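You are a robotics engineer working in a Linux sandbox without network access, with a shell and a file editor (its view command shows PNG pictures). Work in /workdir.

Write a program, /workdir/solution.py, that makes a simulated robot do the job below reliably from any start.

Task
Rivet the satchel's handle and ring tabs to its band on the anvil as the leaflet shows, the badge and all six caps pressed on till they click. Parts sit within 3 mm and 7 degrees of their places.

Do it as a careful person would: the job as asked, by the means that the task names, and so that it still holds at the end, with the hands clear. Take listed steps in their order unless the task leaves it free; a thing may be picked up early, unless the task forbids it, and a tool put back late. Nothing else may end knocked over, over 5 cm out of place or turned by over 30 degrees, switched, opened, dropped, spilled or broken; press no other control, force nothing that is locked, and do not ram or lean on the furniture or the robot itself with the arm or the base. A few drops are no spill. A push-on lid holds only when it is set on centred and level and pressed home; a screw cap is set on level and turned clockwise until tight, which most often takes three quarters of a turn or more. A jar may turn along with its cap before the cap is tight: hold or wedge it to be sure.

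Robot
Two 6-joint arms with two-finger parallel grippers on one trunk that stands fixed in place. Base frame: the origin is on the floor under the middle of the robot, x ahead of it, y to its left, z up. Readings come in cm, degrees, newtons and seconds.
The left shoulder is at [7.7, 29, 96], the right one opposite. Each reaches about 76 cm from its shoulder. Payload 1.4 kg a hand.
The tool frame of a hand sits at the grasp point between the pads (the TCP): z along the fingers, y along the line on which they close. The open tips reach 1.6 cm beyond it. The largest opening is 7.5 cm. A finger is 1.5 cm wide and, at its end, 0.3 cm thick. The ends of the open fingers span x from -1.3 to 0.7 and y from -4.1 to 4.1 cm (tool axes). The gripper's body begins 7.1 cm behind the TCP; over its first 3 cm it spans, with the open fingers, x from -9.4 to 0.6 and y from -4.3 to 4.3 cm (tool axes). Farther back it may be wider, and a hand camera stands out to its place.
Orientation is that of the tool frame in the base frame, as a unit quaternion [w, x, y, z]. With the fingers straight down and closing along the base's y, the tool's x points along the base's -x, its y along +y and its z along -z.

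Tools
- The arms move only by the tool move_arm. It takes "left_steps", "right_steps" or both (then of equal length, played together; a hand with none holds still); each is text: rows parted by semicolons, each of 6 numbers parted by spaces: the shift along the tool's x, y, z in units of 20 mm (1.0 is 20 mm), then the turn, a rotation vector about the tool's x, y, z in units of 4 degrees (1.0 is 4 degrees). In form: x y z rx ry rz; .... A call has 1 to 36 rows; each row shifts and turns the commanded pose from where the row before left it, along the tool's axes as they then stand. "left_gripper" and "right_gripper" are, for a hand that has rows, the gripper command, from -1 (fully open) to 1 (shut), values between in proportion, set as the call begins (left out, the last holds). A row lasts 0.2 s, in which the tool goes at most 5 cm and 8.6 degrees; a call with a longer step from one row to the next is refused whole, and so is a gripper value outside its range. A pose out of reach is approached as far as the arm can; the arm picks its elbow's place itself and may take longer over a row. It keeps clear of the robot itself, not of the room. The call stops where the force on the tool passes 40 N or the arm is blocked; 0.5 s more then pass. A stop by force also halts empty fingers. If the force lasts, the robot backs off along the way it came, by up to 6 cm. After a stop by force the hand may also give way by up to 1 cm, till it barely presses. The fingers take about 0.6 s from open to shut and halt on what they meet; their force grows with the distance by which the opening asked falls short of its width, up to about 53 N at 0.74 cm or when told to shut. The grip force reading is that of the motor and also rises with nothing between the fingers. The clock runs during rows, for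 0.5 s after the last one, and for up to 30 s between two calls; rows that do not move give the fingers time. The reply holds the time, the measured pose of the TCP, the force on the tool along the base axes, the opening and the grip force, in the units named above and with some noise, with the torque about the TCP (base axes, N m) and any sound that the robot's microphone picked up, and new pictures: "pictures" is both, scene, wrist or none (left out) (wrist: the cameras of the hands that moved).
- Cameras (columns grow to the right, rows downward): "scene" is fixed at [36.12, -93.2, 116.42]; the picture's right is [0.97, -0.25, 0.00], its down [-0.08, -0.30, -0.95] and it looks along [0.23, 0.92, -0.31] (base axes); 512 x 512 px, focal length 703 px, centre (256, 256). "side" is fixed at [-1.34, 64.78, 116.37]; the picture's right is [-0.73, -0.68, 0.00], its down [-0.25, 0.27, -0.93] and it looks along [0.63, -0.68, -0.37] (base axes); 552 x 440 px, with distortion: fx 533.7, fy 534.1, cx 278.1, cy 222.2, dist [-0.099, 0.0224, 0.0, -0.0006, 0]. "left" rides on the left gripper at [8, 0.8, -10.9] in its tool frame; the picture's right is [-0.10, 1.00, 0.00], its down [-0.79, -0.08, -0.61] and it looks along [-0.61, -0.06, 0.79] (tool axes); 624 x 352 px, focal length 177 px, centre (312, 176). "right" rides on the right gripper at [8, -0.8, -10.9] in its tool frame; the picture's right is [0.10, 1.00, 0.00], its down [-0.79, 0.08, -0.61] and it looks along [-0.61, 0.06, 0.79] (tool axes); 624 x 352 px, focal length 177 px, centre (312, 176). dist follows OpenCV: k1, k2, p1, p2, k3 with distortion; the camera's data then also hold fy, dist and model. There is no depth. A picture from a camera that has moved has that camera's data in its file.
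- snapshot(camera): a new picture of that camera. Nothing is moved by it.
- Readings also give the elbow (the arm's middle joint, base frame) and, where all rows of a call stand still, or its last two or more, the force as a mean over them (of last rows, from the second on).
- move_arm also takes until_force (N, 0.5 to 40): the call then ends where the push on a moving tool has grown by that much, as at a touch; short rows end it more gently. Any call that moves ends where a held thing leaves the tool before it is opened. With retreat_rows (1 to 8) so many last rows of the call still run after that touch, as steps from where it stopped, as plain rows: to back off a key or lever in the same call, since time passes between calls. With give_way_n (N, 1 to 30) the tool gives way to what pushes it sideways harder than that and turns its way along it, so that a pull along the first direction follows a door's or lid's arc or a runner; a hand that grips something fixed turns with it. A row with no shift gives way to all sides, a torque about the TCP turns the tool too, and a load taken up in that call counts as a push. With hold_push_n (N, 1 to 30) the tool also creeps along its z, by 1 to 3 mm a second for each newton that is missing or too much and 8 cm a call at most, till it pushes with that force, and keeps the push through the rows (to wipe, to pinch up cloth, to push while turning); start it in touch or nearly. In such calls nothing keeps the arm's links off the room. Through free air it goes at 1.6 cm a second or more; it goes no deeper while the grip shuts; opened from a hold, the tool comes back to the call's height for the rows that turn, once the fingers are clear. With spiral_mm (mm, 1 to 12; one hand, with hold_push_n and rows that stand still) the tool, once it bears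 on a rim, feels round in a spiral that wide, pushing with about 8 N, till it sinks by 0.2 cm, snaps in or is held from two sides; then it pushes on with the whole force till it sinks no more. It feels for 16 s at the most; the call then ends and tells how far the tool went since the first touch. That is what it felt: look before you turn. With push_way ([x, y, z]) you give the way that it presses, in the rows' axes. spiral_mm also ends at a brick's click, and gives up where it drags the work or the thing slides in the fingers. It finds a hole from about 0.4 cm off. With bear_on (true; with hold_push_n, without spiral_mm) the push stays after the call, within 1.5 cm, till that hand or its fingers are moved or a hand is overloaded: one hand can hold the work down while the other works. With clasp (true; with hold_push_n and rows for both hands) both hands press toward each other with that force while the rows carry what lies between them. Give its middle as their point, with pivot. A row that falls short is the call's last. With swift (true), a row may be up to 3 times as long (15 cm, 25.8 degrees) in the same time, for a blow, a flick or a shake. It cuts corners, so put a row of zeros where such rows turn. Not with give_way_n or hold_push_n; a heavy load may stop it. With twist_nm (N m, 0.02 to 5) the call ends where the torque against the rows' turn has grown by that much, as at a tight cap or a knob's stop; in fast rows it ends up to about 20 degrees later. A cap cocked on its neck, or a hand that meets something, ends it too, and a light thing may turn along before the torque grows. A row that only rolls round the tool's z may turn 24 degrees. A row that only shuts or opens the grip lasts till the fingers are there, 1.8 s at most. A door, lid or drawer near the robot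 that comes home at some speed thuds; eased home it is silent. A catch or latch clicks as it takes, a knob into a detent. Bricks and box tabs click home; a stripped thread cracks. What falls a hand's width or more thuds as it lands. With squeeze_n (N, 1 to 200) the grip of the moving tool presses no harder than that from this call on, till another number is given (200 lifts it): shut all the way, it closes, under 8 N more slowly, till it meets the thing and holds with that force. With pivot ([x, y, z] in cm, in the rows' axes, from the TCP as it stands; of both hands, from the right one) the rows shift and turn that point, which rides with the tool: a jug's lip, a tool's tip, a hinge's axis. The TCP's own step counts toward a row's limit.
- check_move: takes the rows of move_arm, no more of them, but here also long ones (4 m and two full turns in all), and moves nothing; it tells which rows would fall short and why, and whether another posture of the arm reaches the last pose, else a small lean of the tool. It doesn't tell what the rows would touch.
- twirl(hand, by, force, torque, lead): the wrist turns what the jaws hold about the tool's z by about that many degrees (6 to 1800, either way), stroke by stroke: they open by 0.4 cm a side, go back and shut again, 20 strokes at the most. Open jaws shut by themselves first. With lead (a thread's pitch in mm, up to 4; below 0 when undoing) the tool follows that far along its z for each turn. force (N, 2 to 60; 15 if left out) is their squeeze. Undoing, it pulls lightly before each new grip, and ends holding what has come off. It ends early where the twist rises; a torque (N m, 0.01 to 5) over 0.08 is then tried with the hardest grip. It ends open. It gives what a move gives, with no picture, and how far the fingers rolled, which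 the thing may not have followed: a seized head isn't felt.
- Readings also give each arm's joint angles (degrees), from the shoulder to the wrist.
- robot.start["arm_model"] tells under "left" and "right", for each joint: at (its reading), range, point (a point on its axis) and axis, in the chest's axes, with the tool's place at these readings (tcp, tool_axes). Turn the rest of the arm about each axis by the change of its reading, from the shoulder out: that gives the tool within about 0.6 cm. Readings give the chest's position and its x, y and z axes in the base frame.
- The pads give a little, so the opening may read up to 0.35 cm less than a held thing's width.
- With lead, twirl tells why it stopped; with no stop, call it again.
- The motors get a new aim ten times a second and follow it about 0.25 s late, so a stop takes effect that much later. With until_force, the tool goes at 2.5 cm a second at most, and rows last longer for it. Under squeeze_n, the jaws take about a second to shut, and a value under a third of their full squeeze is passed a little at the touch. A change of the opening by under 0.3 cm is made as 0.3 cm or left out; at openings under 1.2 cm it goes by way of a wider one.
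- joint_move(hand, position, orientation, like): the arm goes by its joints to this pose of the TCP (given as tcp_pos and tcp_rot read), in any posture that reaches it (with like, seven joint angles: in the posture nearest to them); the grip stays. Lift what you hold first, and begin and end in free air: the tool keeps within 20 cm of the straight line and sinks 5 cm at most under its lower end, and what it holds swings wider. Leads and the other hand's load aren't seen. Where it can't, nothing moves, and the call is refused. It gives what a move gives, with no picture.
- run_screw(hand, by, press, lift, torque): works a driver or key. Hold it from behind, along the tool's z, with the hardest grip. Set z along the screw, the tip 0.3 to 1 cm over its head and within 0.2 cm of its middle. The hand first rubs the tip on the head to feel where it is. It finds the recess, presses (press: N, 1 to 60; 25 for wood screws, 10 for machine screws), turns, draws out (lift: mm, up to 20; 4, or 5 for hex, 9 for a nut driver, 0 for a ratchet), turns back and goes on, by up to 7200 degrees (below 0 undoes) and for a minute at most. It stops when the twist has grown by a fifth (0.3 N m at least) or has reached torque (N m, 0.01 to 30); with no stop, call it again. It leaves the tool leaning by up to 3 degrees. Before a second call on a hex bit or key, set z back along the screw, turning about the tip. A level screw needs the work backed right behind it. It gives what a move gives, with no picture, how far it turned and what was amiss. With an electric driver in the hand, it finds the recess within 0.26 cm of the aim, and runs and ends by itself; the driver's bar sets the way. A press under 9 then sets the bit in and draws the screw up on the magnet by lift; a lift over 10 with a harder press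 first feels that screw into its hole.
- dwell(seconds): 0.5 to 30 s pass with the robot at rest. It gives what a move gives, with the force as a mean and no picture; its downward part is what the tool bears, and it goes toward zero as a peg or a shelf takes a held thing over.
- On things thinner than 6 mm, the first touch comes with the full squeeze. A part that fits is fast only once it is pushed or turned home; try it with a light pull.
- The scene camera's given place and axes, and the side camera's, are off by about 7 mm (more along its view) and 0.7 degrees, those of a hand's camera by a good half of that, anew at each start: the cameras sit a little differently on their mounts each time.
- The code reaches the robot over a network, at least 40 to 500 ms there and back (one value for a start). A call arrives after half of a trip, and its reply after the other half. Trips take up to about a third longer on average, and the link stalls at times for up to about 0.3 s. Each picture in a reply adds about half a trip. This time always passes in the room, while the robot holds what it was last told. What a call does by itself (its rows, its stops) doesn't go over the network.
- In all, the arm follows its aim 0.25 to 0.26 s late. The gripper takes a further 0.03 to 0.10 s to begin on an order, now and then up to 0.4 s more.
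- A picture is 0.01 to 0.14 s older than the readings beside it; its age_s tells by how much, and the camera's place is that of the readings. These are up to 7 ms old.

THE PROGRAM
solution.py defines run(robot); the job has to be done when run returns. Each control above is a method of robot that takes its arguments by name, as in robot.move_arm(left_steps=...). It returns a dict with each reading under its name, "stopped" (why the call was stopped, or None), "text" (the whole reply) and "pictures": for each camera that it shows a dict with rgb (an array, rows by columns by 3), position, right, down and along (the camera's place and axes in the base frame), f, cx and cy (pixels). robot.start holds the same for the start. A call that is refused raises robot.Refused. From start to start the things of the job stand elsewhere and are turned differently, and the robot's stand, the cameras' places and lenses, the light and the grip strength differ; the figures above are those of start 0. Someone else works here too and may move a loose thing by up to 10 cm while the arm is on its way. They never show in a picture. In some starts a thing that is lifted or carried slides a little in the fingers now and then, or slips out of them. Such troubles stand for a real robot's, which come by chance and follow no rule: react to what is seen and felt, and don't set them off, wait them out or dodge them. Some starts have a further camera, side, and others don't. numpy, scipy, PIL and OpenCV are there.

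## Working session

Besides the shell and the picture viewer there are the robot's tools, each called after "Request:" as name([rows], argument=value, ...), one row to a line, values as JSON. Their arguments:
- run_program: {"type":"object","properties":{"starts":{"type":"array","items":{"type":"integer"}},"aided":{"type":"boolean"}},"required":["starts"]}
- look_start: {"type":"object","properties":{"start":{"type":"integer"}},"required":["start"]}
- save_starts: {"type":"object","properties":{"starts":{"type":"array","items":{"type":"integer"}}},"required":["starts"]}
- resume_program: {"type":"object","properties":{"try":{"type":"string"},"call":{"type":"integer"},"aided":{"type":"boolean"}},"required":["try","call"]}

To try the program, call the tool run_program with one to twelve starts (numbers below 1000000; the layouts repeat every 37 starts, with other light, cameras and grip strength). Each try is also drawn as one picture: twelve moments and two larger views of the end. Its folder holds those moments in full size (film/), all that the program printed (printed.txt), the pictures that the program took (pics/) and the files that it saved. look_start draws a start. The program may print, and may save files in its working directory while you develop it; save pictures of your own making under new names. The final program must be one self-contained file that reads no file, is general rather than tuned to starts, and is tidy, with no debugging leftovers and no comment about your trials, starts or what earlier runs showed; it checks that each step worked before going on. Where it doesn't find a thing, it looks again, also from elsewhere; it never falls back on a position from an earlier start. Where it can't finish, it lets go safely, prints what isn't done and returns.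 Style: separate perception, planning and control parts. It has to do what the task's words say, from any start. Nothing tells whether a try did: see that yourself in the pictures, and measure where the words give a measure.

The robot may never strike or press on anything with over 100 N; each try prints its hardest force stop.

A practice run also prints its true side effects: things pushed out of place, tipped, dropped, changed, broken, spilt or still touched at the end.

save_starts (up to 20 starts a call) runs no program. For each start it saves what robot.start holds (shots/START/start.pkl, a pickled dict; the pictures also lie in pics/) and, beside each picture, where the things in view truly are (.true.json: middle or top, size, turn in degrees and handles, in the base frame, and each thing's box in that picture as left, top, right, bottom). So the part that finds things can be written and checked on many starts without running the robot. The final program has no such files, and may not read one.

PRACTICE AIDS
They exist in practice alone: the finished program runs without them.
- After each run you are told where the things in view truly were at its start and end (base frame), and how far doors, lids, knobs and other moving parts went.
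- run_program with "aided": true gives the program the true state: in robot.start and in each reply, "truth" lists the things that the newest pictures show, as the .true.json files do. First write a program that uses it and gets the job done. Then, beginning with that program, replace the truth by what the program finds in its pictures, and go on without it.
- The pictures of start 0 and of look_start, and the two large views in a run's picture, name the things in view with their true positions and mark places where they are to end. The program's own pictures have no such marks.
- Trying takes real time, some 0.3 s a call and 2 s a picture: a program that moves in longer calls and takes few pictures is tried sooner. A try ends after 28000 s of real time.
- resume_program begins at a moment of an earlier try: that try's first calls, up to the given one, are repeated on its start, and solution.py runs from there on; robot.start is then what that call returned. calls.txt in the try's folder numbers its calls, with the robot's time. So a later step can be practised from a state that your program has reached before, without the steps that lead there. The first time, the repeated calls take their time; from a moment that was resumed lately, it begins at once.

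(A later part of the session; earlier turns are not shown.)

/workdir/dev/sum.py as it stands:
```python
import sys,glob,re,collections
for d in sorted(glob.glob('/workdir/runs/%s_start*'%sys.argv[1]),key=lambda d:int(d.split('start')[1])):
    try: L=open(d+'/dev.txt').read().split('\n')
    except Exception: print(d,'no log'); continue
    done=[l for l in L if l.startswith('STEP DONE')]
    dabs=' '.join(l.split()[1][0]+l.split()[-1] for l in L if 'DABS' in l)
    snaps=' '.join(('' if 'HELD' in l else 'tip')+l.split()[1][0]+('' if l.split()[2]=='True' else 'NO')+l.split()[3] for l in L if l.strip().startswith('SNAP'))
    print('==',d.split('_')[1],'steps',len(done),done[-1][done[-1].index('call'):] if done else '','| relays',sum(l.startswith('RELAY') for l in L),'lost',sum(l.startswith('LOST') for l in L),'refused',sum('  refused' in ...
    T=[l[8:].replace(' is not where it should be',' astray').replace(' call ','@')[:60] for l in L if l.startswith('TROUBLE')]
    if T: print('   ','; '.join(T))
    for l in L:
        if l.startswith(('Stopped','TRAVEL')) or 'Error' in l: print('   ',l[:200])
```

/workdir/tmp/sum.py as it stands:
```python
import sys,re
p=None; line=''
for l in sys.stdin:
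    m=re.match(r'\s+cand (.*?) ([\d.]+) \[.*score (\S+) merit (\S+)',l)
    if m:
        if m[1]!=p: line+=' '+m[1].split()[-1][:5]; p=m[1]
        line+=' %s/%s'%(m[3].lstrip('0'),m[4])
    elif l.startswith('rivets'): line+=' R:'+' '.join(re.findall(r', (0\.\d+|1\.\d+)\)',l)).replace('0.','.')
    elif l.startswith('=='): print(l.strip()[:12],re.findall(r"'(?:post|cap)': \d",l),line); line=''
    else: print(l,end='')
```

Request:
run_program(starts=[182,159,162,169])

```text
start 182: the program ran to its end; ended at 2861 s after 942 calls; force stops 0; side effects: none; picture: runs/060_start182/film.png
truly, at the start (base frame, cm): stiffening strip middle [36.1, 24.8, 76.1], turned -15.0 degrees; leather band middle [34.3, 18.3, 76.2], turned -15.0 degrees; rivet post middle [33.8, -38.4, 74.8], turned -156.0 degrees; rivet post middle [24.5, -22.9, 74.8], turned 89.0 degrees; rivet post middle [32.1, -13.8, 74.8], turned -54.0 degrees; rivet post middle [43.2, -6.0, 74.8], turned -113.0 degrees; rivet post middle [35.8, -7.2, 75.6], turned 159.0 degrees; rivet post middle [19.6, -17.2, 74.8], turned 25.0 degrees; leather handle middle [52.1, -17.6, 76.7], turned 94.0 degrees; ring tab middle [50.2, -2.7, 75.5], turned 63.0 degrees; ring tab middle [45.3, -10.1, 75.5], turned -84.0 degrees; rivet cap middle [22.2, -8.0, 74.5], turned 32.0 degrees; rivet cap middle [31.2, -9.2, 74.5], turned -49.0 degrees; rivet cap middle [21.0, -29.9, 74.5], turned 78.0 degrees; rivet cap middle [30.1, 0.7, 74.5], turned 167.0 degrees; rivet cap middle [35.7, -16.3, 75.3], turned -73.0 degrees
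truly, at the end (base frame, cm): stiffening strip middle [37.5, -6.0, 76.7], turned -90.0 degrees; leather band middle [37.4, -6.1, 76.9], turned -90.0 degrees; rivet post middle [37.4, 1.4, 77.2], turned -33.0 degrees; rivet post middle [37.4, -15.7, 77.2], turned -55.0 degrees; rivet post middle [37.5, 3.5, 77.2], turned -170.0 degrees; rivet post middle [37.4, -13.5, 77.2], turned -168.0 degrees; rivet post middle [37.4, -18.2, 77.2], turned -101.0 degrees; leather handle middle [37.5, -6.1, 79.7], turned 90.0 degrees; ring tab middle [37.6, 6.5, 78.6], turned 90.0 degrees; ring tab middle [37.5, -18.7, 78.6], turned -89.0 degrees; rivet cap middle [37.4, 1.4, 78.0], turned 92.0 degrees; rivet cap middle [37.4, -18.2, 78.0], turned -64.0 degrees; rivet cap middle [37.5, 3.5, 78.0], turned -143.0 degrees; rivet cap middle [37.5, 6.1, 78.0], turned 166.0 degrees; rivet cap middle [37.4, -15.7, 78.0], turned 164.0 degrees; rivet cap middle [37.4, -13.5, 78.0], turned -17.0 degrees

start 159: the program ran to its end; ended at 4583 s after 1237 calls; force stops 0; side effects: none; picture: runs/060_start159/film.png
truly, at the start (base frame, cm): stiffening strip middle [41.9, 34.6, 76.1], turned 6.0 degrees; leather band middle [42.6, 27.9, 76.2], turned 6.0 degrees; rivet post middle [37.2, 6.3, 74.8], turned -105.0 degrees; rivet post middle [37.8, -9.7, 74.8], turned 56.0 degrees; rivet post middle [58.0, -25.5, 74.8], turned 53.0 degrees; rivet post middle [28.2, -24.8, 74.8], turned -166.0 degrees; rivet post middle [28.5, 3.4, 74.8], turned -18.0 degrees; rivet post middle [51.7, -11.3, 74.8], turned -171.0 degrees; leather handle middle [58.0, 0.2, 76.7], turned -90.0 degrees; ring tab middle [64.6, -5.6, 75.5], turned 126.0 degrees; ring tab middle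 [69.3, 8.3, 75.5], turned 149.0 degrees; rivet cap middle [34.8, 3.0, 74.5], turned 72.0 degrees; rivet cap middle [54.2, -22.9, 74.5], turned -163.0 degrees; rivet cap middle [31.7, -24.9, 74.5], turned -167.0 degrees; rivet cap middle [61.6, -0.4, 74.5], turned -15.0 degrees; rivet cap middle [33.1, -11.7, 74.5], turned 166.0 degrees
truly, at the end (base frame, cm): stiffening strip middle [47.5, 3.9, 76.7], turned -90.0 degrees; leather band middle [47.5, 3.9, 76.9], turned -91.0 degrees; rivet post middle [47.5, 16.0, 77.2], turned -16.0 degrees; rivet post middle [47.5, 11.4, 77.2], turned 135.0 degrees; rivet post middle [47.4, -3.6, 77.2], turned 105.0 degrees; rivet post middle [47.5, 13.5, 77.2], turned 75.0 degrees; leather handle middle [58.0, 0.2, 76.7], turned -90.0 degrees; ring tab middle [47.5, 16.5, 78.6], turned 85.0 degrees; ring tab middle [69.3, 8.3, 75.5], turned 149.0 degrees; rivet cap middle [34.8, 3.0, 74.5], turned 72.0 degrees; rivet cap middle [54.2, -22.9, 74.5], turned -163.0 degrees; rivet cap middle [31.7, -24.9, 74.5], turned -167.0 degrees; rivet cap middle [61.6, -0.4, 74.5], turned -15.0 degrees; rivet cap middle [33.1, -11.7, 74.5], turned 166.0 degrees; rivet cap middle [41.6, 7.9, 74.5], turned -112.0 degrees; oval badge middle [47.5, 3.9, 77.2], turned -91.0 degrees

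start 162: the program ran to its end; ended at 2174 s after 794 calls; force stops 1, the hardest at 40 N; side effects: none; picture: runs/060_start162/film.png
truly, at the start (base frame, cm): stiffening strip middle [50.4, 38.4, 76.1], turned -14.0 degrees; leather band middle [48.7, 31.9, 76.2], turned -14.0 degrees; rivet post middle [36.5, 14.9, 74.8], turned 69.0 degrees; rivet post middle [47.5, -2.7, 74.8], turned 107.0 degrees; rivet post middle [36.1, -13.7, 74.8], turned 177.0 degrees; rivet post middle [34.7, -6.5, 74.8], turned -138.0 degrees; rivet post middle [37.7, -8.7, 74.8], turned 9.0 degrees; rivet post middle [48.5, 4.5, 74.8], turned 120.0 degrees; leather handle middle [59.4, 8.9, 76.7], turned -83.0 degrees; ring tab middle [38.3, -1.9, 75.5], turned 132.0 degrees; ring tab middle [42.6, 5.8, 75.5], turned -120.0 degrees; rivet cap middle [67.0, -16.8, 74.5], turned -40.0 degrees; rivet cap middle [59.3, -12.4, 74.5], turned -99.0 degrees; rivet cap middle [50.1, 11.6, 75.3], turned 173.0 degrees; rivet cap middle [65.8, 9.5, 74.5], turned -81.0 degrees; rivet cap middle [42.4, -13.3, 75.7], turned 35.0 degrees
truly, at the end (base frame, cm): stiffening strip middle [52.4, 8.8, 76.7], turned -90.0 degrees; leather band middle [52.4, 8.9, 76.9], turned -90.0 degrees; rivet post middle [52.5, 21.0, 77.2], turned 165.0 degrees; rivet post middle [52.5, -3.2, 77.2], turned 42.0 degrees; rivet post middle [52.4, 1.4, 77.2], turned 168.0 degrees; rivet post middle [52.4, 18.5, 77.2], turned 102.0 degrees; rivet post middle [52.4, -0.7, 77.2], turned 79.0 degrees; rivet post middle [52.4, 16.4, 77.2], turned 125.0 degrees; leather handle middle [52.4, 8.8, 79.7], turned -90.0 degrees; ring tab middle [52.5, 21.5, 78.6], turned 89.0 degrees;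 ring tab middle [52.5, -3.7, 78.6], turned -84.0 degrees; rivet cap middle [52.4, -0.7, 78.0], turned -9.0 degrees; rivet cap middle [52.5, -3.2, 78.0], turned -101.0 degrees; rivet cap middle [52.5, 21.0, 78.0], turned -174.0 degrees; rivet cap middle [52.4, 16.4, 78.0], turned -50.0 degrees; rivet cap middle [52.4, 1.4, 78.0], turned 18.0 degrees

start 169: the program ran to its end; ended at 3137 s after 940 calls; force stops 0; side effects: none; picture: runs/060_start169/film.png
truly, at the start (base frame, cm): stiffening strip middle [39.5, 25.7, 76.1], turned 15.0 degrees; leather band middle [41.3, 19.3, 76.2], turned 15.0 degrees; rivet post middle [39.0, -36.6, 76.0], turned 22.0 degrees; rivet post middle [30.6, -8.3, 74.8], turned -7.0 degrees; rivet post middle [36.3, -20.5, 74.8], turned -128.0 degrees; rivet post middle [28.2, -11.9, 74.8], turned 142.0 degrees; rivet post middle [42.3, -15.4, 74.8], turned 117.0 degrees; rivet post middle [30.0, -27.3, 74.8], turned 111.0 degrees; leather handle middle [48.0, -4.5, 76.7], turned -27.0 degrees; ring tab middle [30.6, -16.7, 75.5], turned -63.0 degrees; ring tab middle [65.6, -2.1, 75.5], turned 57.0 degrees; rivet cap middle [35.3, 6.7, 74.5], turned 156.0 degrees; rivet cap middle [65.0, -19.9, 74.5], turned -7.0 degrees; rivet cap middle [28.9, -21.6, 74.5], turned -113.0 degrees; rivet cap middle [67.8, -10.9, 74.5], turned -119.0 degrees; rivet cap middle [53.4, -15.5, 74.5], turned 140.0 degrees
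truly, at the end (base frame, cm): stiffening strip middle [54.9, -6.2, 74.4], turned 97.0 degrees; leather band middle [43.1, 17.6, 76.2], turned 23.0 degrees; rivet post middle [47.5, -18.1, 77.2], turned 102.0 degrees; rivet post middle [47.5, 6.0, 77.2], turned -66.0 degrees; rivet post middle [47.5, -15.6, 77.2], turned -36.0 degrees; rivet post middle [47.4, 3.5, 77.2], turned 174.0 degrees; rivet post middle [47.5, 1.5, 77.2], turned -154.0 degrees; rivet post middle [47.5, -13.5, 77.2], turned -145.0 degrees; leather handle middle [46.2, -4.7, 76.7], turned -27.0 degrees; ring tab middle [30.6, -16.7, 75.5], turned -63.0 degrees; ring tab middle [65.6, -2.1, 75.5], turned 57.0 degrees; rivet cap middle [35.3, 6.7, 74.5], turned 156.0 degrees; rivet cap middle [65.0, -19.9, 74.5], turned -7.0 degrees; rivet cap middle [28.9, -21.6, 74.5], turned -113.0 degrees; rivet cap middle [67.8, -10.9, 74.5], turned -119.0 degrees; rivet cap middle [58.6, -22.2, 74.5], turned 149.0 degrees
```

```bash
cd /workdir; python3 dev/sum.py 060 2>&1 | cut -c1-220 | head -150
```

```text
== start159 steps 5 call 514 real 1516 | relays 1 lost 0 refused 0 | dabs p1 p1 p2 p7 p6 p3 s5 b2 b3 r1 | snaps tipb20
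    no ring tab can be taken up@606; no ring tab can be taken up@700; no ring tab can be taken up@786; no ring tab can be taken up@879; no ring tab can be taken up@973; no ring tab can be taken up@1065; no ring tab can b
    Stopped: no ring tab can be taken up.
== start162 steps 12 call 596 real 2102 | relays 9 lost 0 refused 0 | dabs p4 p2 p2 p3 p2 p3 s5 b6 b1 r1 r1 h2 c1 c2 c1 c1 c1 | snaps tipb25 c29 c25 c29 c20 c25
    a ring tab astray@382; a cap astray@609; a cap astray@642; a cap astray@675; a cap astray@708; a cap astray@732; a cap astray@752; a cap astray@773
    Stopped: a cap is not where it should be.
== start169 steps 16 call 898 real 3043 | relays 1 lost 1 refused 1 | dabs p4 p3 p2 p4 p3 p7 p3 p2 | snaps 
    the strip has turned between the fingers@308; the strip has turned between the fingers@353; the strip has turned between the fingers@400; the strip has turned between the fingers@466; a strip astray@508; the strip ha
    Stopped: the strip has turned between the fingers.
== start182 steps 16 call 924 real 2974 | relays 6 lost 0 refused 0 | dabs p7 p1 p1 p1 p1 p1 s1 p1 p2 p1 s6 b1 b2 r1 r1 h1 c1 c1 c1 c1 c2 c1 | snaps tipb29 c25 c20 c33 c25 c37 c20
    a post astray@214; the strip does not go over the posts@359; a post astray@374
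```

```bash
cd /workdir; grep -n "" runs/060_start159/dev.txt | sed -n '1,60p' | cut -c1-220; echo ......; grep -n -E "STEP DONE|TROUBLE|PLAN|RELAY|EXAMINED|cand|STOCK" runs/060_start159/dev.txt | cut -c1-220 | sed -n '20,90p'
```

```text
1:  cand anvil 0 [(array([47.,  4.]), 1.51), (array([47.,  6.]), 1.26), (array([47.,  2.]), 1.26)]
2:  cand rivet block 0 [(array([ 42., -20.]), 1.5), (array([ 39., -20.]), 0.9), (array([ 44., -20.]), 0.89)]
3:  cand band 2.0 [(array([42., 28.]), 1.52), (array([44., 29.]), 1.16), (array([40., 28.]), 1.17)]
4:  cand strip 2.0 [(array([41., 35.]), 1.48), (array([38., 35.]), 1.08), (array([43., 35.]), 1.07)]
5:  cand handle 0 [(array([57.,  1.]), 1.43), (array([57., -2.]), 0.67), (array([57.,  3.]), 0.65)]
6:  cand badge 1.4 [(array([40., -1.]), 1.59)]
7:  cand ring tab 0 [(array([39., -1.]), 0.78), (array([42., -1.]), 0.72), (array([64., -6.]), 1.07)]
8:  cand ring tab 1.2 [(array([ 52., -20.]), 0.28)]
9:  cand ring tab 0 [(array([39., -1.]), 0.78), (array([42., -1.]), 0.72), (array([64., -6.]), 1.07)]
10:  cand ring tab 1.2 [(array([ 52., -20.]), 0.28)]
11:  cand ring tab 0 [(array([38., -1.]), 0.67), (array([39., 47.]), 0.81), (array([35., 46.]), 0.69)]
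12:  cand ring tab 1.2 [(array([ 35., -25.]), 0.42), (array([ 33., -20.]), 0.33), (array([ 50., -19.]), 0.33)]
13:  cand ring tab 0 [(array([38., -1.]), 0.67), (array([39., 47.]), 0.81), (array([35., 46.]), 0.69)]
14:  cand ring tab 1.2 [(array([ 35., -25.]), 0.42), (array([ 33., -20.]), 0.33), (array([ 50., -19.]), 0.33)]
15:rivets ['cap [34.   3.4 74.1] t0 0.98', 'cap [ 31.2 -24.7  74.1] t0 0.98', 'cap [48.8 14.7 74.8] t0 0.95', 'cap [ 53.7 -22.5  74. ] t0 0.94', 'post [ 27.6 -24.6  74.1] t0 0.92', 'cap [61.   0.2 74. ] t0 0.91', 'cap [ 
16:EXAMINED cap [34.   3.4 74.1] t0 0.98 -> cap [34.   3.5 74. ] t0 0.99 3 None call 65
17:EXAMINED cap [ 31.2 -24.7  74.1] t0 0.98 -> cap [ 31.2 -24.6  74. ] t0 0.98 3 None call 72
18:EXAMINED cap [48.8 14.7 74.8] t0 0.95 -> cap [48.8 14.7 74.8] t0 0.97 3 None call 79
19:EXAMINED cap [ 53.7 -22.5  74. ] t0 0.94 -> cap [ 53.7 -22.5  74. ] t0 1.00 3 None call 87
20:EXAMINED cap [61.   0.2 74. ] t0 0.91 -> cap [60.8  0.3 74. ] t0 0.87 3 None call 94
21:EXAMINED cap [ 32.4 -11.4  74. ] t0 0.90 -> cap [ 32.4 -11.3  74.1] t0 0.95 3 None call 101
22:EXAMINED post [ 57.5 -25.1  74. ] t0 0.79 -> post [ 57.4 -25.2  74. ] t0 0.96 3 None call 108
23:EXAMINED post [37.1 -9.4 74. ] t0 0.71 -> post [37.1 -9.4 74. ] t0 0.97 3 None call 116
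24:ANVIL [46.85  4.55 74.  ] 90.4 call 116 cpu 92 mem ['194832', '180984']
25:STOCK band(41.8,28.5,76.0) strip(41.0,35.2,76.0) handle(57.4,0.8,74.0) badge(40.4,-0.8,75.4) post(27.6,-24.6,74.1) post(36.5,6.8,74.0) post(51.2,-10.8,74.0) post(27.7,3.8,74.1) cap(34.0,3.5,74.0) cap(31.2,-24.6,74.0) 
26:  cand ring tab 0 [(array([40., 46.]), 0.98), (array([36., 50.]), 0.9), (array([ 25., -18.]), 0.7)]
27:  cand ring tab 1.2 [(array([ 37., -12.]), 0.65)]
28:  cand ring tab 0 [(array([40., 46.]), 0.98), (array([36., 50.]), 0.9), (array([ 25., -18.]), 0.7)]
29:  cand ring tab 1.2 [(array([ 37., -12.]), 0.65)]
30:  cand ring tab 0 [(array([39., 49.]), 0.72), (array([36., 49.]), 0.74), (array([36., 47.]), 0.7)]
31:  cand ring tab 1.2 [(array([ 37., -12.]), 0.65)]
32:  cand ring tab 0 [(array([39., 49.]), 0.72), (array([36., 49.]), 0.74), (array([36., 47.]), 0.7)]
33:  cand ring tab 1.2 [(array([ 37., -12.]), 0.65)]
34:  cand ring tab 0 [(array([39., 49.]), 0.72), (array([36., 49.]), 0.74), (array([36., 47.]), 0.7)]
35:  cand ring tab 1.2 [(array([ 37., -12.]), 0.65)]
36:  cand ring tab 0 [(array([39., 49.]), 0.72), (array([36., 49.]), 0.74), (array([36., 47.]), 0.7)]
37:  cand ring tab 1.2 [(array([ 37., -12.]), 0.65)]
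38:  cand ring tab 0 [(array([36., 49.]), 0.78), (array([38., 50.]), 0.8), (array([36., 47.]), 0.7)]
39:  cand ring tab 1.2 []
40:  cand ring tab 0 [(array([36., 49.]), 0.78), (array([38., 50.]), 0.8), (array([36., 47.]), 0.7)]
41:  cand ring tab 1.2 []
42:  cand ring tab 0 [(array([39., 48.]), 0.69), (array([36., 47.]), 0.7), (array([35., 49.]), 0.73)]
43:  cand ring tab 1.2 []
44:  cand ring tab 0 [(array([39., 48.]), 0.69), (array([36., 47.]), 0.7), (array([35., 49.]), 0.73)]
45:  cand ring tab 1.2 []
46:  cand ring tab 0 [(array([39., 48.]), 0.69), (array([36., 47.]), 0.7), (array([35., 49.]), 0.72)]
47:  cand ring tab 1.2 []
48:  cand ring tab 0 [(array([39., 48.]), 0.69), (array([36., 47.]), 0.7), (array([35., 49.]), 0.72)]
49:  cand ring tab 1.2 []
50:  cand ring tab 0 [(array([39., 48.]), 0.69), (array([36., 47.]), 0.7), (array([35., 50.]), 0.7)]
51:  cand ring tab 1.2 []
52:  cand ring tab 0 [(array([39., 48.]), 0.69), (array([36., 47.]), 0.7), (array([35., 50.]), 0.7)]
53:  cand ring tab 1.2 []
54:  cand ring tab 0 [(array([39., 48.]), 0.71), (array([36., 47.]), 0.71), (array([36., 50.]), 0.66)]
55:  cand ring tab 1.2 []
56:  cand ring tab 0 [(array([39., 48.]), 0.71), (array([36., 47.]), 0.71), (array([36., 50.]), 0.66)]
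57:  cand ring tab 1.2 []
58:  cand ring tab 0 [(array([39., 48.]), 0.71), (array([36., 47.]), 0.71), (array([36., 50.]), 0.66)]
59:  cand ring tab 1.2 [(array([ 50., -19.]), 0.29)]
60:  cand ring tab 0 [(array([39., 48.]), 0.71), (array([36., 47.]), 0.71), (array([36., 50.]), 0.66)]
......
21:EXAMINED cap [ 32.4 -11.4  74. ] t0 0.90 -> cap [ 32.4 -11.3  74.1] t0 0.95 3 None call 101
22:EXAMINED post [ 57.5 -25.1  74. ] t0 0.79 -> post [ 57.4 -25.2  74. ] t0 0.96 3 None call 108
23:EXAMINED post [37.1 -9.4 74. ] t0 0.71 -> post [37.1 -9.4 74. ] t0 0.97 3 None call 116
25:STOCK band(41.8,28.5,76.0) strip(41.0,35.2,76.0) handle(57.4,0.8,74.0) badge(40.4,-0.8,75.4) post(27.6,-24.6,74.1) post(36.5,6.8,74.0) post(51.2,-10.8,74.0) post(27.7,3.8,74.1) cap(34.0,3.5,74.0) cap(31.2,-24.6,74.0) 
26:  cand ring tab 0 [(array([40., 46.]), 0.98), (array([36., 50.]), 0.9), (array([ 25., -18.]), 0.7)]
27:  cand ring tab 1.2 [(array([ 37., -12.]), 0.65)]
28:  cand ring tab 0 [(array([40., 46.]), 0.98), (array([36., 50.]), 0.9), (array([ 25., -18.]), 0.7)]
29:  cand ring tab 1.2 [(array([ 37., -12.]), 0.65)]
30:  cand ring tab 0 [(array([39., 49.]), 0.72), (array([36., 49.]), 0.74), (array([36., 47.]), 0.7)]
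31:  cand ring tab 1.2 [(array([ 37., -12.]), 0.65)]
32:  cand ring tab 0 [(array([39., 49.]), 0.72), (array([36., 49.]), 0.74), (array([36., 47.]), 0.7)]
33:  cand ring tab 1.2 [(array([ 37., -12.]), 0.65)]
34:  cand ring tab 0 [(array([39., 49.]), 0.72), (array([36., 49.]), 0.74), (array([36., 47.]), 0.7)]
35:  cand ring tab 1.2 [(array([ 37., -12.]), 0.65)]
36:  cand ring tab 0 [(array([39., 49.]), 0.72), (array([36., 49.]), 0.74), (array([36., 47.]), 0.7)]
37:  cand ring tab 1.2 [(array([ 37., -12.]), 0.65)]
38:  cand ring tab 0 [(array([36., 49.]), 0.78), (array([38., 50.]), 0.8), (array([36., 47.]), 0.7)]
39:  cand ring tab 1.2 []
40:  cand ring tab 0 [(array([36., 49.]), 0.78), (array([38., 50.]), 0.8), (array([36., 47.]), 0.7)]
41:  cand ring tab 1.2 []
42:  cand ring tab 0 [(array([39., 48.]), 0.69), (array([36., 47.]), 0.7), (array([35., 49.]), 0.73)]
43:  cand ring tab 1.2 []
44:  cand ring tab 0 [(array([39., 48.]), 0.69), (array([36., 47.]), 0.7), (array([35., 49.]), 0.73)]
45:  cand ring tab 1.2 []
46:  cand ring tab 0 [(array([39., 48.]), 0.69), (array([36., 47.]), 0.7), (array([35., 49.]), 0.72)]
47:  cand ring tab 1.2 []
48:  cand ring tab 0 [(array([39., 48.]), 0.69), (array([36., 47.]), 0.7), (array([35., 49.]), 0.72)]
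49:  cand ring tab 1.2 []
50:  cand ring tab 0 [(array([39., 48.]), 0.69), (array([36., 47.]), 0.7), (array([35., 50.]), 0.7)]
51:  cand ring tab 1.2 []
52:  cand ring tab 0 [(array([39., 48.]), 0.69), (array([36., 47.]), 0.7), (array([35., 50.]), 0.7)]
53:  cand ring tab 1.2 []
54:  cand ring tab 0 [(array([39., 48.]), 0.71), (array([36., 47.]), 0.71), (array([36., 50.]), 0.66)]
55:  cand ring tab 1.2 []
56:  cand ring tab 0 [(array([39., 48.]), 0.71), (array([36., 47.]), 0.71), (array([36., 50.]), 0.66)]
57:  cand ring tab 1.2 []
58:  cand ring tab 0 [(array([39., 48.]), 0.71), (array([36., 47.]), 0.71), (array([36., 50.]), 0.66)]
59:  cand ring tab 1.2 [(array([ 50., -19.]), 0.29)]
60:  cand ring tab 0 [(array([39., 48.]), 0.71), (array([36., 47.]), 0.71), (array([36., 50.]), 0.66)]
61:  cand ring tab 1.2 [(array([ 50., -19.]), 0.29)]
62:  cand ring tab 0 [(array([39., 48.]), 0.71), (array([36., 47.]), 0.71), (array([36., 50.]), 0.66)]
63:  cand ring tab 1.2 [(array([ 35., -25.]), 0.4), (array([ 50., -19.]), 0.27)]
64:  cand ring tab 0 [(array([39., 48.]), 0.71), (array([36., 47.]), 0.71), (array([36., 50.]), 0.66)]
65:  cand ring tab 1.2 [(array([ 35., -25.]), 0.4), (array([ 50., -19.]), 0.27)]
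66:  cand ring tab 0 [(array([39., 47.]), 0.77), (array([36., 47.]), 0.72), (array([64., -5.]), 1.16)]
67:  cand ring tab 0 [(array([39., 47.]), 0.77), (array([36., 47.]), 0.72), (array([38., 50.]), 0.74)]
68:  cand ring tab 1.2 [(array([ 35., -25.]), 0.37)]
70:STOCK band(41.8,28.5,76.0) strip(41.0,35.2,76.0) handle(57.4,0.8,74.0) badge(40.4,-0.8,75.4) post(27.6,-24.6,74.1) post(36.5,6.8,74.0) post(51.2,-10.8,74.0) post(27.7,3.8,74.1) cap(34.0,3.5,74.0) cap(31.2,-24.6,74.0) 
71:RELAY cap [48.8 14.7 74.8]->[40.8  8.5 74. ] left cost 7.3 tilt 5->5 az -0->-15 at [0.3 0.  0.2] tilt 0 -> 0
80:EXAMINED cap [40.8  8.5 74. ] t0 9.00 -> cap [40.9  8.5 74. ] t0 0.95 3 None call 231
81:PLAN post at 12.1 cm from  post [36.5  6.8 74. ]->[46.8 16.7 76.4] left cost 0.0 tilt 5->5 az -135->-45 at [-0.2 -0.2  0.8]
94:PLAN post at 9.6 cm from t post [27.7  3.8 74.1]->[46.8 14.2 76.4] left cost 0.0 tilt 5->5 az -60->30 at [ 0.2 -0.3  0.8]
107:PLAN post at 7.5 cm from t post [37.2 -9.3 74. ]->[46.8 12.1 76.4] left cost 0.2 tilt 20->20 az -75->15 at [ 0.1 -0.3  1. ]
125:STEP DONE the post at 12.1 cm from the anvil's middle call 298 real 888
126:PLAN post at -12.1 cm from post [ 51.2 -10.8  74. ]->[46.9 -7.5 76.4] right cost 0.1 tilt 15->15 az 0->90 at [0.3 0.  0.9]
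151:PLAN post at -9.6 cm from  post [ 57.6 -25.   74. ]->[46.9 -5.  76.4] right cost 0.3 tilt 20->20 az 0->90 at [0.3 0.  1. ]
174:PLAN post at -7.5 cm from  post [ 27.6 -24.6  74.1]->[46.9 -2.9 76.4] right cost 0.4 tilt 10->10 az 15->-75 at [0.1 0.  0.8]
194:STEP DONE the post at -12.1 cm from the anvil's middle call 382 real 1080
195:PLAN strip at 0.0 cm from  strip [41.  35.2 76. ]->[46.9  4.6 76.6] left cost 1.7 tilt 15->15 az 6->-90 at [ 0.3  0.  -0.3]
226:  gleam 0.42  gleam 0.43  gleam 0.49  gleam 0.46  gleam 0.50  gleam 0.42  gleam 0.23  gleam 0.48  gleam 0.48  gleam 0.48  gleam 0.49  gleam 0.47  gleam 0.49  gleam 0.49  gleam 0.44STEP DONE the strip at 0.0 cm from t
227:PLAN band at 0.0 cm from t band [41.8 28.5 76. ]->[46.9  4.6 76.8] left cost 0.2 tilt 15->15 az 7->-90 at [-0.7  0.  -0.3]
245:STEP DONE the band at 0.0 cm from the anvil's middle call 444 real 1284
246:PLAN badge at 0.0 cm from  badge [40.4 -0.8 75.4]->[46.9  4.6 77.2] left cost 0.2 tilt 15->15 az -96->-90 at [-0.5  0.   0.5]
274:STEP DONE the badge at 0.0 cm from the anvil's middle call 485 real 1435
275:PLAN ring tab at 12.1 cm f ring tab [64.4 -5.4 74. ]->[46.8 16.7 77.1] right cost 8.2 tilt 53->53 az 36->0 at [ 1.6 -0.1  1.8]
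289:STEP DONE the ring tab at 12.1 cm from the anvil's middle call 514 real 1516
290:  cand ring tab 0 [(array([48., 28.]), 0.74), (array([48., 23.]), 0.76), (array([36., 49.]), 0.96)]
291:  cand ring tab 1.2 [(array([ 36., -25.]), 0.73), (array([ 47., -12.]), 0.49)]
292:  cand ring tab 0 [(array([24., 18.]), 0.82), (array([37., 54.]), 0.61), (array([36., 46.]), 0.59)]
293:  cand ring tab 1.2 [(array([ 36., -25.]), 0.73), (array([ 46., -12.]), 0.45)]
294:  cand ring tab 0 [(array([24., 18.]), 0.82), (array([37., 54.]), 0.61), (array([36., 46.]), 0.59)]
```

```bash
cd /workdir; grep -n -E "STEP DONE|TROUBLE|PLAN|RELAY|EXAMINED|cand|LOST|TRAVEL|KICK" runs/060_start162/dev.txt | cut -c1-240
```

```text
1:  cand anvil 0 [(array([52.,  9.]), 1.33), (array([52.,  7.]), 1.09), (array([52., 11.]), 1.1)]
2:  cand rivet block 0 [(array([ 44., -17.]), 1.48), (array([ 42., -17.]), 0.89), (array([ 46., -17.]), 0.89)]
3:  cand band 2.0 [(array([48., 32.]), 1.6), (array([46., 33.]), 1.22), (array([50., 31.]), 1.22)]
4:  cand strip 2.0 [(array([50., 39.]), 1.4), (array([45., 40.]), 0.98), (array([54., 37.]), 0.93)]
5:  cand handle 0 [(array([59.,  9.]), 1.44), (array([58., 11.]), 0.6), (array([58.,  6.]), 0.53)]
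6:  cand badge 1.4 [(array([45., 14.]), 1.58)]
7:  cand ring tab 0 [(array([38., -2.]), 1.59), (array([42.,  6.]), 1.52), (array([43., 14.]), 0.87)]
8:  cand ring tab 0 [(array([42.,  6.]), 1.52), (array([43., 14.]), 0.87), (array([42., 52.]), 0.72)]
10:EXAMINED cap [49.7 11.7 74.8] t0 0.97 -> cap [49.6 11.7 74.8] t0 0.97 3 None call 64
11:EXAMINED cap [ 41.8 -13.4  75.2] t0 0.97 -> cap [ 41.8 -13.4  75.2] t0 0.98 3 None call 71
12:EXAMINED cap [ 58.9 -12.5  74. ] t0 0.95 -> cap [ 58.8 -12.6  74. ] t0 0.99 3 None call 77
13:EXAMINED cap [ 66.6 -17.   74. ] t0 0.94 -> cap [ 66.4 -17.1  74. ] t0 0.98 3 None call 83
14:EXAMINED cap [65.4  9.5 74. ] t0 0.92 -> cap [65.1  9.6 74. ] t0 0.93 3 None call 90
15:EXAMINED cap [69.4  0.4 74. ] t0 0.89 -> cap [69.2  0.4 74. ] t0 0.93 3 None call 97
20:RELAY cap [49.6 11.7 74.8]->[44.  1. 74.] left cost 1.1 tilt 40->40 az 0->-15 at [0.3 0.  0.6] tilt 0 -> 0
29:EXAMINED cap [43.9  1.1 74. ] t0 9.00 -> cap [44.3  1.  74. ] t0 0.97 3 None call 121
30:PLAN post at 12.1 cm from  post [35.9 15.  74. ]->[52.  21.1 76.4] left cost 0.0 tilt 5->5 az 0->90 at [0.3 0.  0.8]
49:PLAN post at 9.6 cm from t post [34.  -6.6 74. ]->[52.  18.6 76.4] left cost 0.0 tilt 0->0 az -150->90 at [-0.2 -0.1  0.8]
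64:PLAN post at 7.5 cm from t post [48.   4.5 73.9]->[52.  16.5 76.4] left cost 0.2 tilt 15->15 az -15->-15 at [ 0.3 -0.1  0.9]
82:STEP DONE the post at 12.1 cm from the anvil's middle call 197 real 484
83:PLAN post at -12.1 cm from post [46.9 -2.8 74. ]->[52.  -3.1 76.4] right cost 0.4 tilt 25->25 az 90->30 at [0.  0.3 1. ]
100:PLAN post at -9.6 cm from  post [37.  -8.9 74. ]->[52.  -0.6 76.4] right cost 0.5 tilt 25->25 az -30->30 at [ 0.3 -0.2  1. ]
115:PLAN post at -7.5 cm from  post [ 35.4 -13.8  74. ]->[52.   1.5 76.4] left cost 1.8 tilt 35->35 az -0->-0 at [0.3 0.  1.2]
135:STEP DONE the post at -12.1 cm from the anvil's middle call 274 real 652
136:PLAN strip at 0.0 cm from  strip [49.8 38.5 76. ]->[52.   9.  76.6] left cost 2.1 tilt 25->25 az -14->-90 at [-0.7  0.  -0.2]
167:  gleam 0.47  gleam 0.55  gleam 0.48  gleam 0.59  gleam 0.35  gleam 0.47  gleam 0.56  gleam 0.36  gleam 0.48  gleam 0.53  gleam 0.47  gleam 0.53  gleam 0.47  gleam 0.45STEP DONE the strip at 0.0 cm from the anvil's middle call 309 real 
168:PLAN band at 0.0 cm from t band [48.2 32.  76. ]->[52.   9.  76.8] left cost 0.7 tilt 25->25 az -14->-90 at [-0.7  0.  -0.2]
202:STEP DONE the band at 0.0 cm from the anvil's middle call 342 real 905
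203:PLAN badge at 0.0 cm from  badge [44.9 14.3 75.4]->[52.   9.  77.2] left cost 0.8 tilt 25->25 az -80->-90 at [-0.5  0.   0.6]
226:STEP DONE the badge at 0.0 cm from the anvil's middle call 379 real 1026
227:PLAN ring tab at 12.1 cm f ring tab [38. -1. 74.]->[52.  21.1 77.1] left cost 0.1 tilt 10->10 az 42->-0 at [ 1.6 -0.1  1.7]
230:TROUBLE a ring tab is not where it should be call 382
231:  cand ring tab 0 [(array([35.,  6.]), 1.6), (array([60., -3.]), 0.71), (array([61., 12.]), 0.59)]
234:PLAN ring tab at 12.1 cm f ring tab [34.6  5.6 74. ]->[52.  21.1 77.1] left cost 0.1 tilt 10->10 az 29->-0 at [ 1.6 -0.1  1.7]
248:STEP DONE the ring tab at 12.1 cm from the anvil's middle call 415 real 1126
249:PLAN ring tab at -12.1 cm  ring tab [42.3  6.3 74. ]->[52.  -3.1 77.1] right cost 0.6 tilt 25->25 az -31->-0 at [1.6 0.1 1.7]
263:STEP DONE the ring tab at -12.1 cm from the anvil's middle call 443 real 1226
264:PLAN handle at 0.0 cm from handle [58.8  8.9 74. ]->[52.   9.  77.1] left cost 1.3 tilt 29->29 az -83->-90 at [-0.4 -0.2  3.7]
282:STEP DONE the handle at 0.0 cm from the anvil's middle call 473 real 1346
283:PLAN cap at 12.1 cm from t cap [44.3  1.  74. ]->[52.  21.1 77.6] left cost 0.9 tilt 0->0 az -135->-105 at [-0.2 -0.2  0.1]
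300:STEP DONE the cap at 12.1 cm from the anvil's middle call 504 real 1539
301:PLAN cap at -12.1 cm from  cap [ 58.8 -12.6  74. ]->[52.  -3.1 77.6] right cost 3.8 tilt 30->30 az -0->-0 at [0.3 0.  0.5]
319:STEP DONE the cap at -12.1 cm from the anvil's middle call 526 real 1749
320:PLAN cap at -9.6 cm from t cap [ 66.6 -17.   74. ]->[52.  -0.6 77.6] right cost 2.4 tilt 40->40 az 15->45 at [0.3 0.1 0.6]
337:STEP DONE the cap at -9.6 cm from the anvil's middle call 548 real 1911
338:PLAN cap at -7.5 cm from t cap [ 41.8 -13.4  75.2]->[52.   1.5 77.6] left cost 2.6 tilt 30->30 az -45->-60 at [ 0.2 -0.2  0.5]
353:STEP DONE the cap at -7.5 cm from the anvil's middle call 576 real 2016
354:PLAN cap at 7.5 cm from th cap [65.3  9.5 74. ]->[52.  16.5 77.6] left cost 6.2 tilt 50->50 az -60->-30 at [ 0.2 -0.3  0.7]
370:STEP DONE the cap at 7.5 cm from the anvil's middle call 596 real 2102
371:RELAY cap [69.3  0.4 74. ]->[36. 15. 74.] right cost 12.3 tilt 50->50 az 30->105 at [0.3 0.2 0.7] tilt 0 -> 0
375:TROUBLE a cap is not where it should be call 609
377:EXAMINED cap [69.2  0.4 73.9] t0 0.92 -> cap [69.3  0.3 74. ] t0 0.95 3 None call 626
380:RELAY cap [69.3  0.3 74. ]->[36. 15. 74.] right cost 16.3 tilt 50->50 az 30->105 at [0.3 0.2 0.7] tilt 0 -> 0
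384:TROUBLE a cap is not where it should be call 642
386:EXAMINED cap [69.2  0.3 73.9] t0 0.92 -> cap [69.2  0.3 74. ] t0 0.94 3 None call 659
389:RELAY cap [69.2  0.3 74. ]->[36. 15. 74.] right cost 20.6 tilt 50->50 az 30->105 at [0.3 0.2 0.7] tilt 0 -> 0
393:TROUBLE a cap is not where it should be call 675
395:EXAMINED cap [69.2  0.4 73.9] t0 0.93 -> cap [69.2  0.3 74. ] t0 0.95 3 None call 692
398:RELAY cap [69.2  0.3 74. ]->[36. 15. 74.] right cost 24.5 tilt 50->50 az 30->105 at [0.3 0.2 0.7] tilt 0 -> 0
402:TROUBLE a cap is not where it should be call 708
404:EXAMINED cap [69.4  0.3 74. ] t0 0.96 -> cap [69.5  0.3 74. ] t0 0.97 3 None call 724
407:RELAY cap [69.5  0.3 74. ]->[36. 15. 74.] right cost 32.4 tilt 50->50 az 30->105 at [0.2 0.1 0.6] tilt 0 -> 0
411:TROUBLE a cap is not where it should be call 732
413:EXAMINED cap [69.4  0.3 74. ] t0 0.95 -> cap [69.3  0.3 74. ] t0 0.98 3 None call 748
416:RELAY cap [69.3  0.3 74. ]->[36. 15. 74.] right cost 32.0 tilt 50->50 az 30->105 at [0.3 0.2 0.7] tilt 0 -> 0
419:TROUBLE a cap is not where it should be call 752
421:EXAMINED cap [69.3  0.3 74. ] t0 0.95 -> cap [69.3  0.3 74. ] t0 0.95 3 None call 769
424:RELAY cap [69.3  0.3 74. ]->[36. 15. 74.] right cost 36.3 tilt 50->50 az 30->105 at [0.3 0.2 0.7] tilt 0 -> 0
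427:TROUBLE a cap is not where it should be call 773
429:EXAMINED cap [69.3  0.2 74. ] t0 0.97 -> cap [69.4  0.3 74. ] t0 0.95 3 None call 788
432:RELAY cap [69.4  0.3 74. ]->[36. 15. 74.] right cost 36.9 tilt 50->50 az 30->105 at [0.3 0.2 0.7] tilt 0 -> 0
```

```bash
cd /workdir; grep -n -E "STEP DONE|TROUBLE|PLAN|RELAY|EXAMINED|LOST|TRAVEL|KICK" runs/060_start169/dev.txt | cut -c1-240
```

```text
10:EXAMINED cap [ 53.2 -15.9  74. ] t0 0.96 -> cap [ 53.2 -15.8  73.9] t0 0.99 3 None call 65
11:EXAMINED cap [ 67.6 -11.4  73.9] t0 0.96 -> cap [ 67.4 -11.4  74. ] t0 0.97 3 None call 71
12:EXAMINED cap [ 39.1 -26.5  75.2] t0 0.96 -> cap [ 39.  -26.5  75.2] t0 0.97 3 None call 78
13:EXAMINED cap [ 28.4 -21.8  74. ] t0 0.96 -> cap [ 28.4 -21.7  74. ] t0 0.98 3 None call 85
14:EXAMINED cap [35.1  6.6 74. ] t0 0.95 -> cap [35.1  6.6 74. ] t0 0.98 3 None call 92
15:EXAMINED cap [ 64.8 -20.4  74. ] t0 0.94 -> cap [ 64.6 -20.5  74. ] t0 0.98 3 None call 99
16:EXAMINED post [ 35.9 -20.8  73.9] t0 0.66 -> post [ 35.9 -20.8  74. ] t0 0.97 3 None call 106
21:PLAN post at 12.1 cm from  post [30.2 -8.6 74. ]->[47.3  5.7 76.4] left cost 0.0 tilt 0->0 az 45->75 at [0.2 0.2 0.8]
40:PLAN post at 9.6 cm from t post [ 27.8 -12.2  74. ]->[47.3  3.2 76.4] left cost 0.2 tilt 5->5 az 45->75 at [0.1 0.1 0.8]
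57:PLAN post at 7.5 cm from t post [ 41.9 -15.8  74. ]->[47.3  1.1 76.4] right cost 0.3 tilt 20->20 az -60->30 at [ 0.2 -0.3  1. ]
75:STEP DONE the post at 12.1 cm from the anvil's middle call 176 real 468
76:PLAN post at -12.1 cm from post [ 38.5 -37.   75.2]->[ 47.2 -18.5  76.4] right cost 0.0 tilt 5->5 az -0->90 at [0.3 0.  0.8]
95:PLAN post at -9.6 cm from  post [ 35.9 -20.9  74. ]->[ 47.2 -16.   76.4] right cost 0.0 tilt 5->5 az 0->90 at [0.3 0.  0.8]
112:PLAN post at -7.5 cm from  post [ 29.5 -27.7  74. ]->[ 47.2 -13.9  76.4] right cost 0.3 tilt 10->10 az 0->105 at [0.1 0.  0.8]
140:PLAN post at -9.6 cm from  post [ 47.2 -15.8  76.4]->[ 47.2 -16.   76.4] right cost 0.0 tilt 18->5 az 90->90 at [0.3 0.  0.8]
160:STEP DONE the post at -12.1 cm from the anvil's middle call 291 real 683
161:PLAN strip at 0.0 cm from  strip [39.4 25.5 76. ]->[47.2 -6.4 76.6] left cost 8.0 tilt 5->5 az 15->90 at [10.2  0.  -0.4]
177:TROUBLE the strip has turned between the fingers call 308
183:STEP DONE the post at 12.1 cm from the anvil's middle call 330 real 807
187:STEP DONE the post at -12.1 cm from the anvil's middle call 336 real 824
188:PLAN strip at 0.0 cm from  strip [39.3 25.6 76. ]->[47.2 -6.4 76.6] left cost 9.8 tilt 15->15 az 15->90 at [ 8.   0.  -0.3]
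204:TROUBLE the strip has turned between the fingers call 353
211:STEP DONE the post at 12.1 cm from the anvil's middle call 372 real 956
215:STEP DONE the post at -12.1 cm from the anvil's middle call 378 real 973
216:PLAN strip at 0.0 cm from  strip [39.3 25.6 76. ]->[47.2 -6.4 76.6] left cost 11.1 tilt 30->30 az 15->-90 at [ 3.3  0.  -0.1]
236:TROUBLE the strip has turned between the fingers call 400
242:STEP DONE the post at 12.1 cm from the anvil's middle call 419 real 1115
246:STEP DONE the post at -12.1 cm from the anvil's middle call 425 real 1135
247:PLAN strip at 0.0 cm from  strip [39.3 25.6 76. ]->[47.2 -6.4 76.6] right cost 11.3 tilt 45->45 az 15->90 at [-2.6  0.   0. ]
268:TROUBLE the strip has turned between the fingers call 466
274:STEP DONE the post at 12.1 cm from the anvil's middle call 484 real 1343
278:STEP DONE the post at -12.1 cm from the anvil's middle call 491 real 1362
279:PLAN strip at 0.0 cm from  strip [37.9 21.7 76.2]->[47.2 -6.4 76.6] right cost 47.6 tilt 30->30 az 15->90 at [-4.7  0.  -0.1]
285:TROUBLE a strip is not where it should be call 508
292:STEP DONE the post at 12.1 cm from the anvil's middle call 524 real 1486
296:STEP DONE the post at -12.1 cm from the anvil's middle call 530 real 1505
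297:PLAN strip at 0.0 cm from  strip [37.5 23.1 76. ]->[47.2 -6.4 76.6] left cost 10.8 tilt 15->15 az 18->90 at [10.   0.  -0.3]
316:TROUBLE the strip has turned between the fingers call 560
322:STEP DONE the post at 12.1 cm from the anvil's middle call 582 real 1691
326:STEP DONE the post at -12.1 cm from the anvil's middle call 588 real 1711
327:PLAN strip at 0.0 cm from  strip [37.7 22.9 76.1]->[47.2 -6.4 76.6] left cost 18.4 tilt 5->5 az 17->90 at [10.2  0.  -0.4]
341:LOST strip 0.0 [47.33  3.7  80.41] [] None
342:TROUBLE a strip is not where it should be call 618
381:TROUBLE a post is not where it should be call 717
386:EXAMINED post [ 58.  -22.3  74.5] t106 0.89 -> cap [ 58.2 -22.8  74. ] t0 0.99 3 None call 733
392:EXAMINED post [ 35.1 -18.1  74.5] t106 0.81 -> post [ 34.9 -18.6  74. ] t0 0.00 3 None call 747
402:EXAMINED post [41.3  4.2 74.5] t105 0.86 -> post [41.4  4.1 74.5] t105 0.95 3 None call 768
426:RELAY post [41.4  4.1 74.5]->[35.2 -6.3 74.5] right cost 3.3 tilt 33->49 az 165->105 at [0.1 0.  0.1] tilt 106 -> 24
435:EXAMINED post [35.2 -6.4 74.5] t24 9.00 -> post [34.9 -6.4 74. ] t0 0.96 3 None call 860
436:PLAN post at 12.1 cm from  post [34.9 -6.4 74. ]->[47.3  5.7 76.4] left cost 0.0 tilt 0->0 az -150->75 at [-0.2 -0.1  0.8]
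454:STEP DONE the post at 12.1 cm from the anvil's middle call 890 real 3026
458:STEP DONE the post at -12.1 cm from the anvil's middle call 898 real 3043
466:PLAN strip at 0.0 cm from  strip [54.7 -6.5 74. ]->[47.2 -6.4 76.6] right cost 28.7 tilt 15->15 az -82->-90 at [6.  0.  0.1]
```

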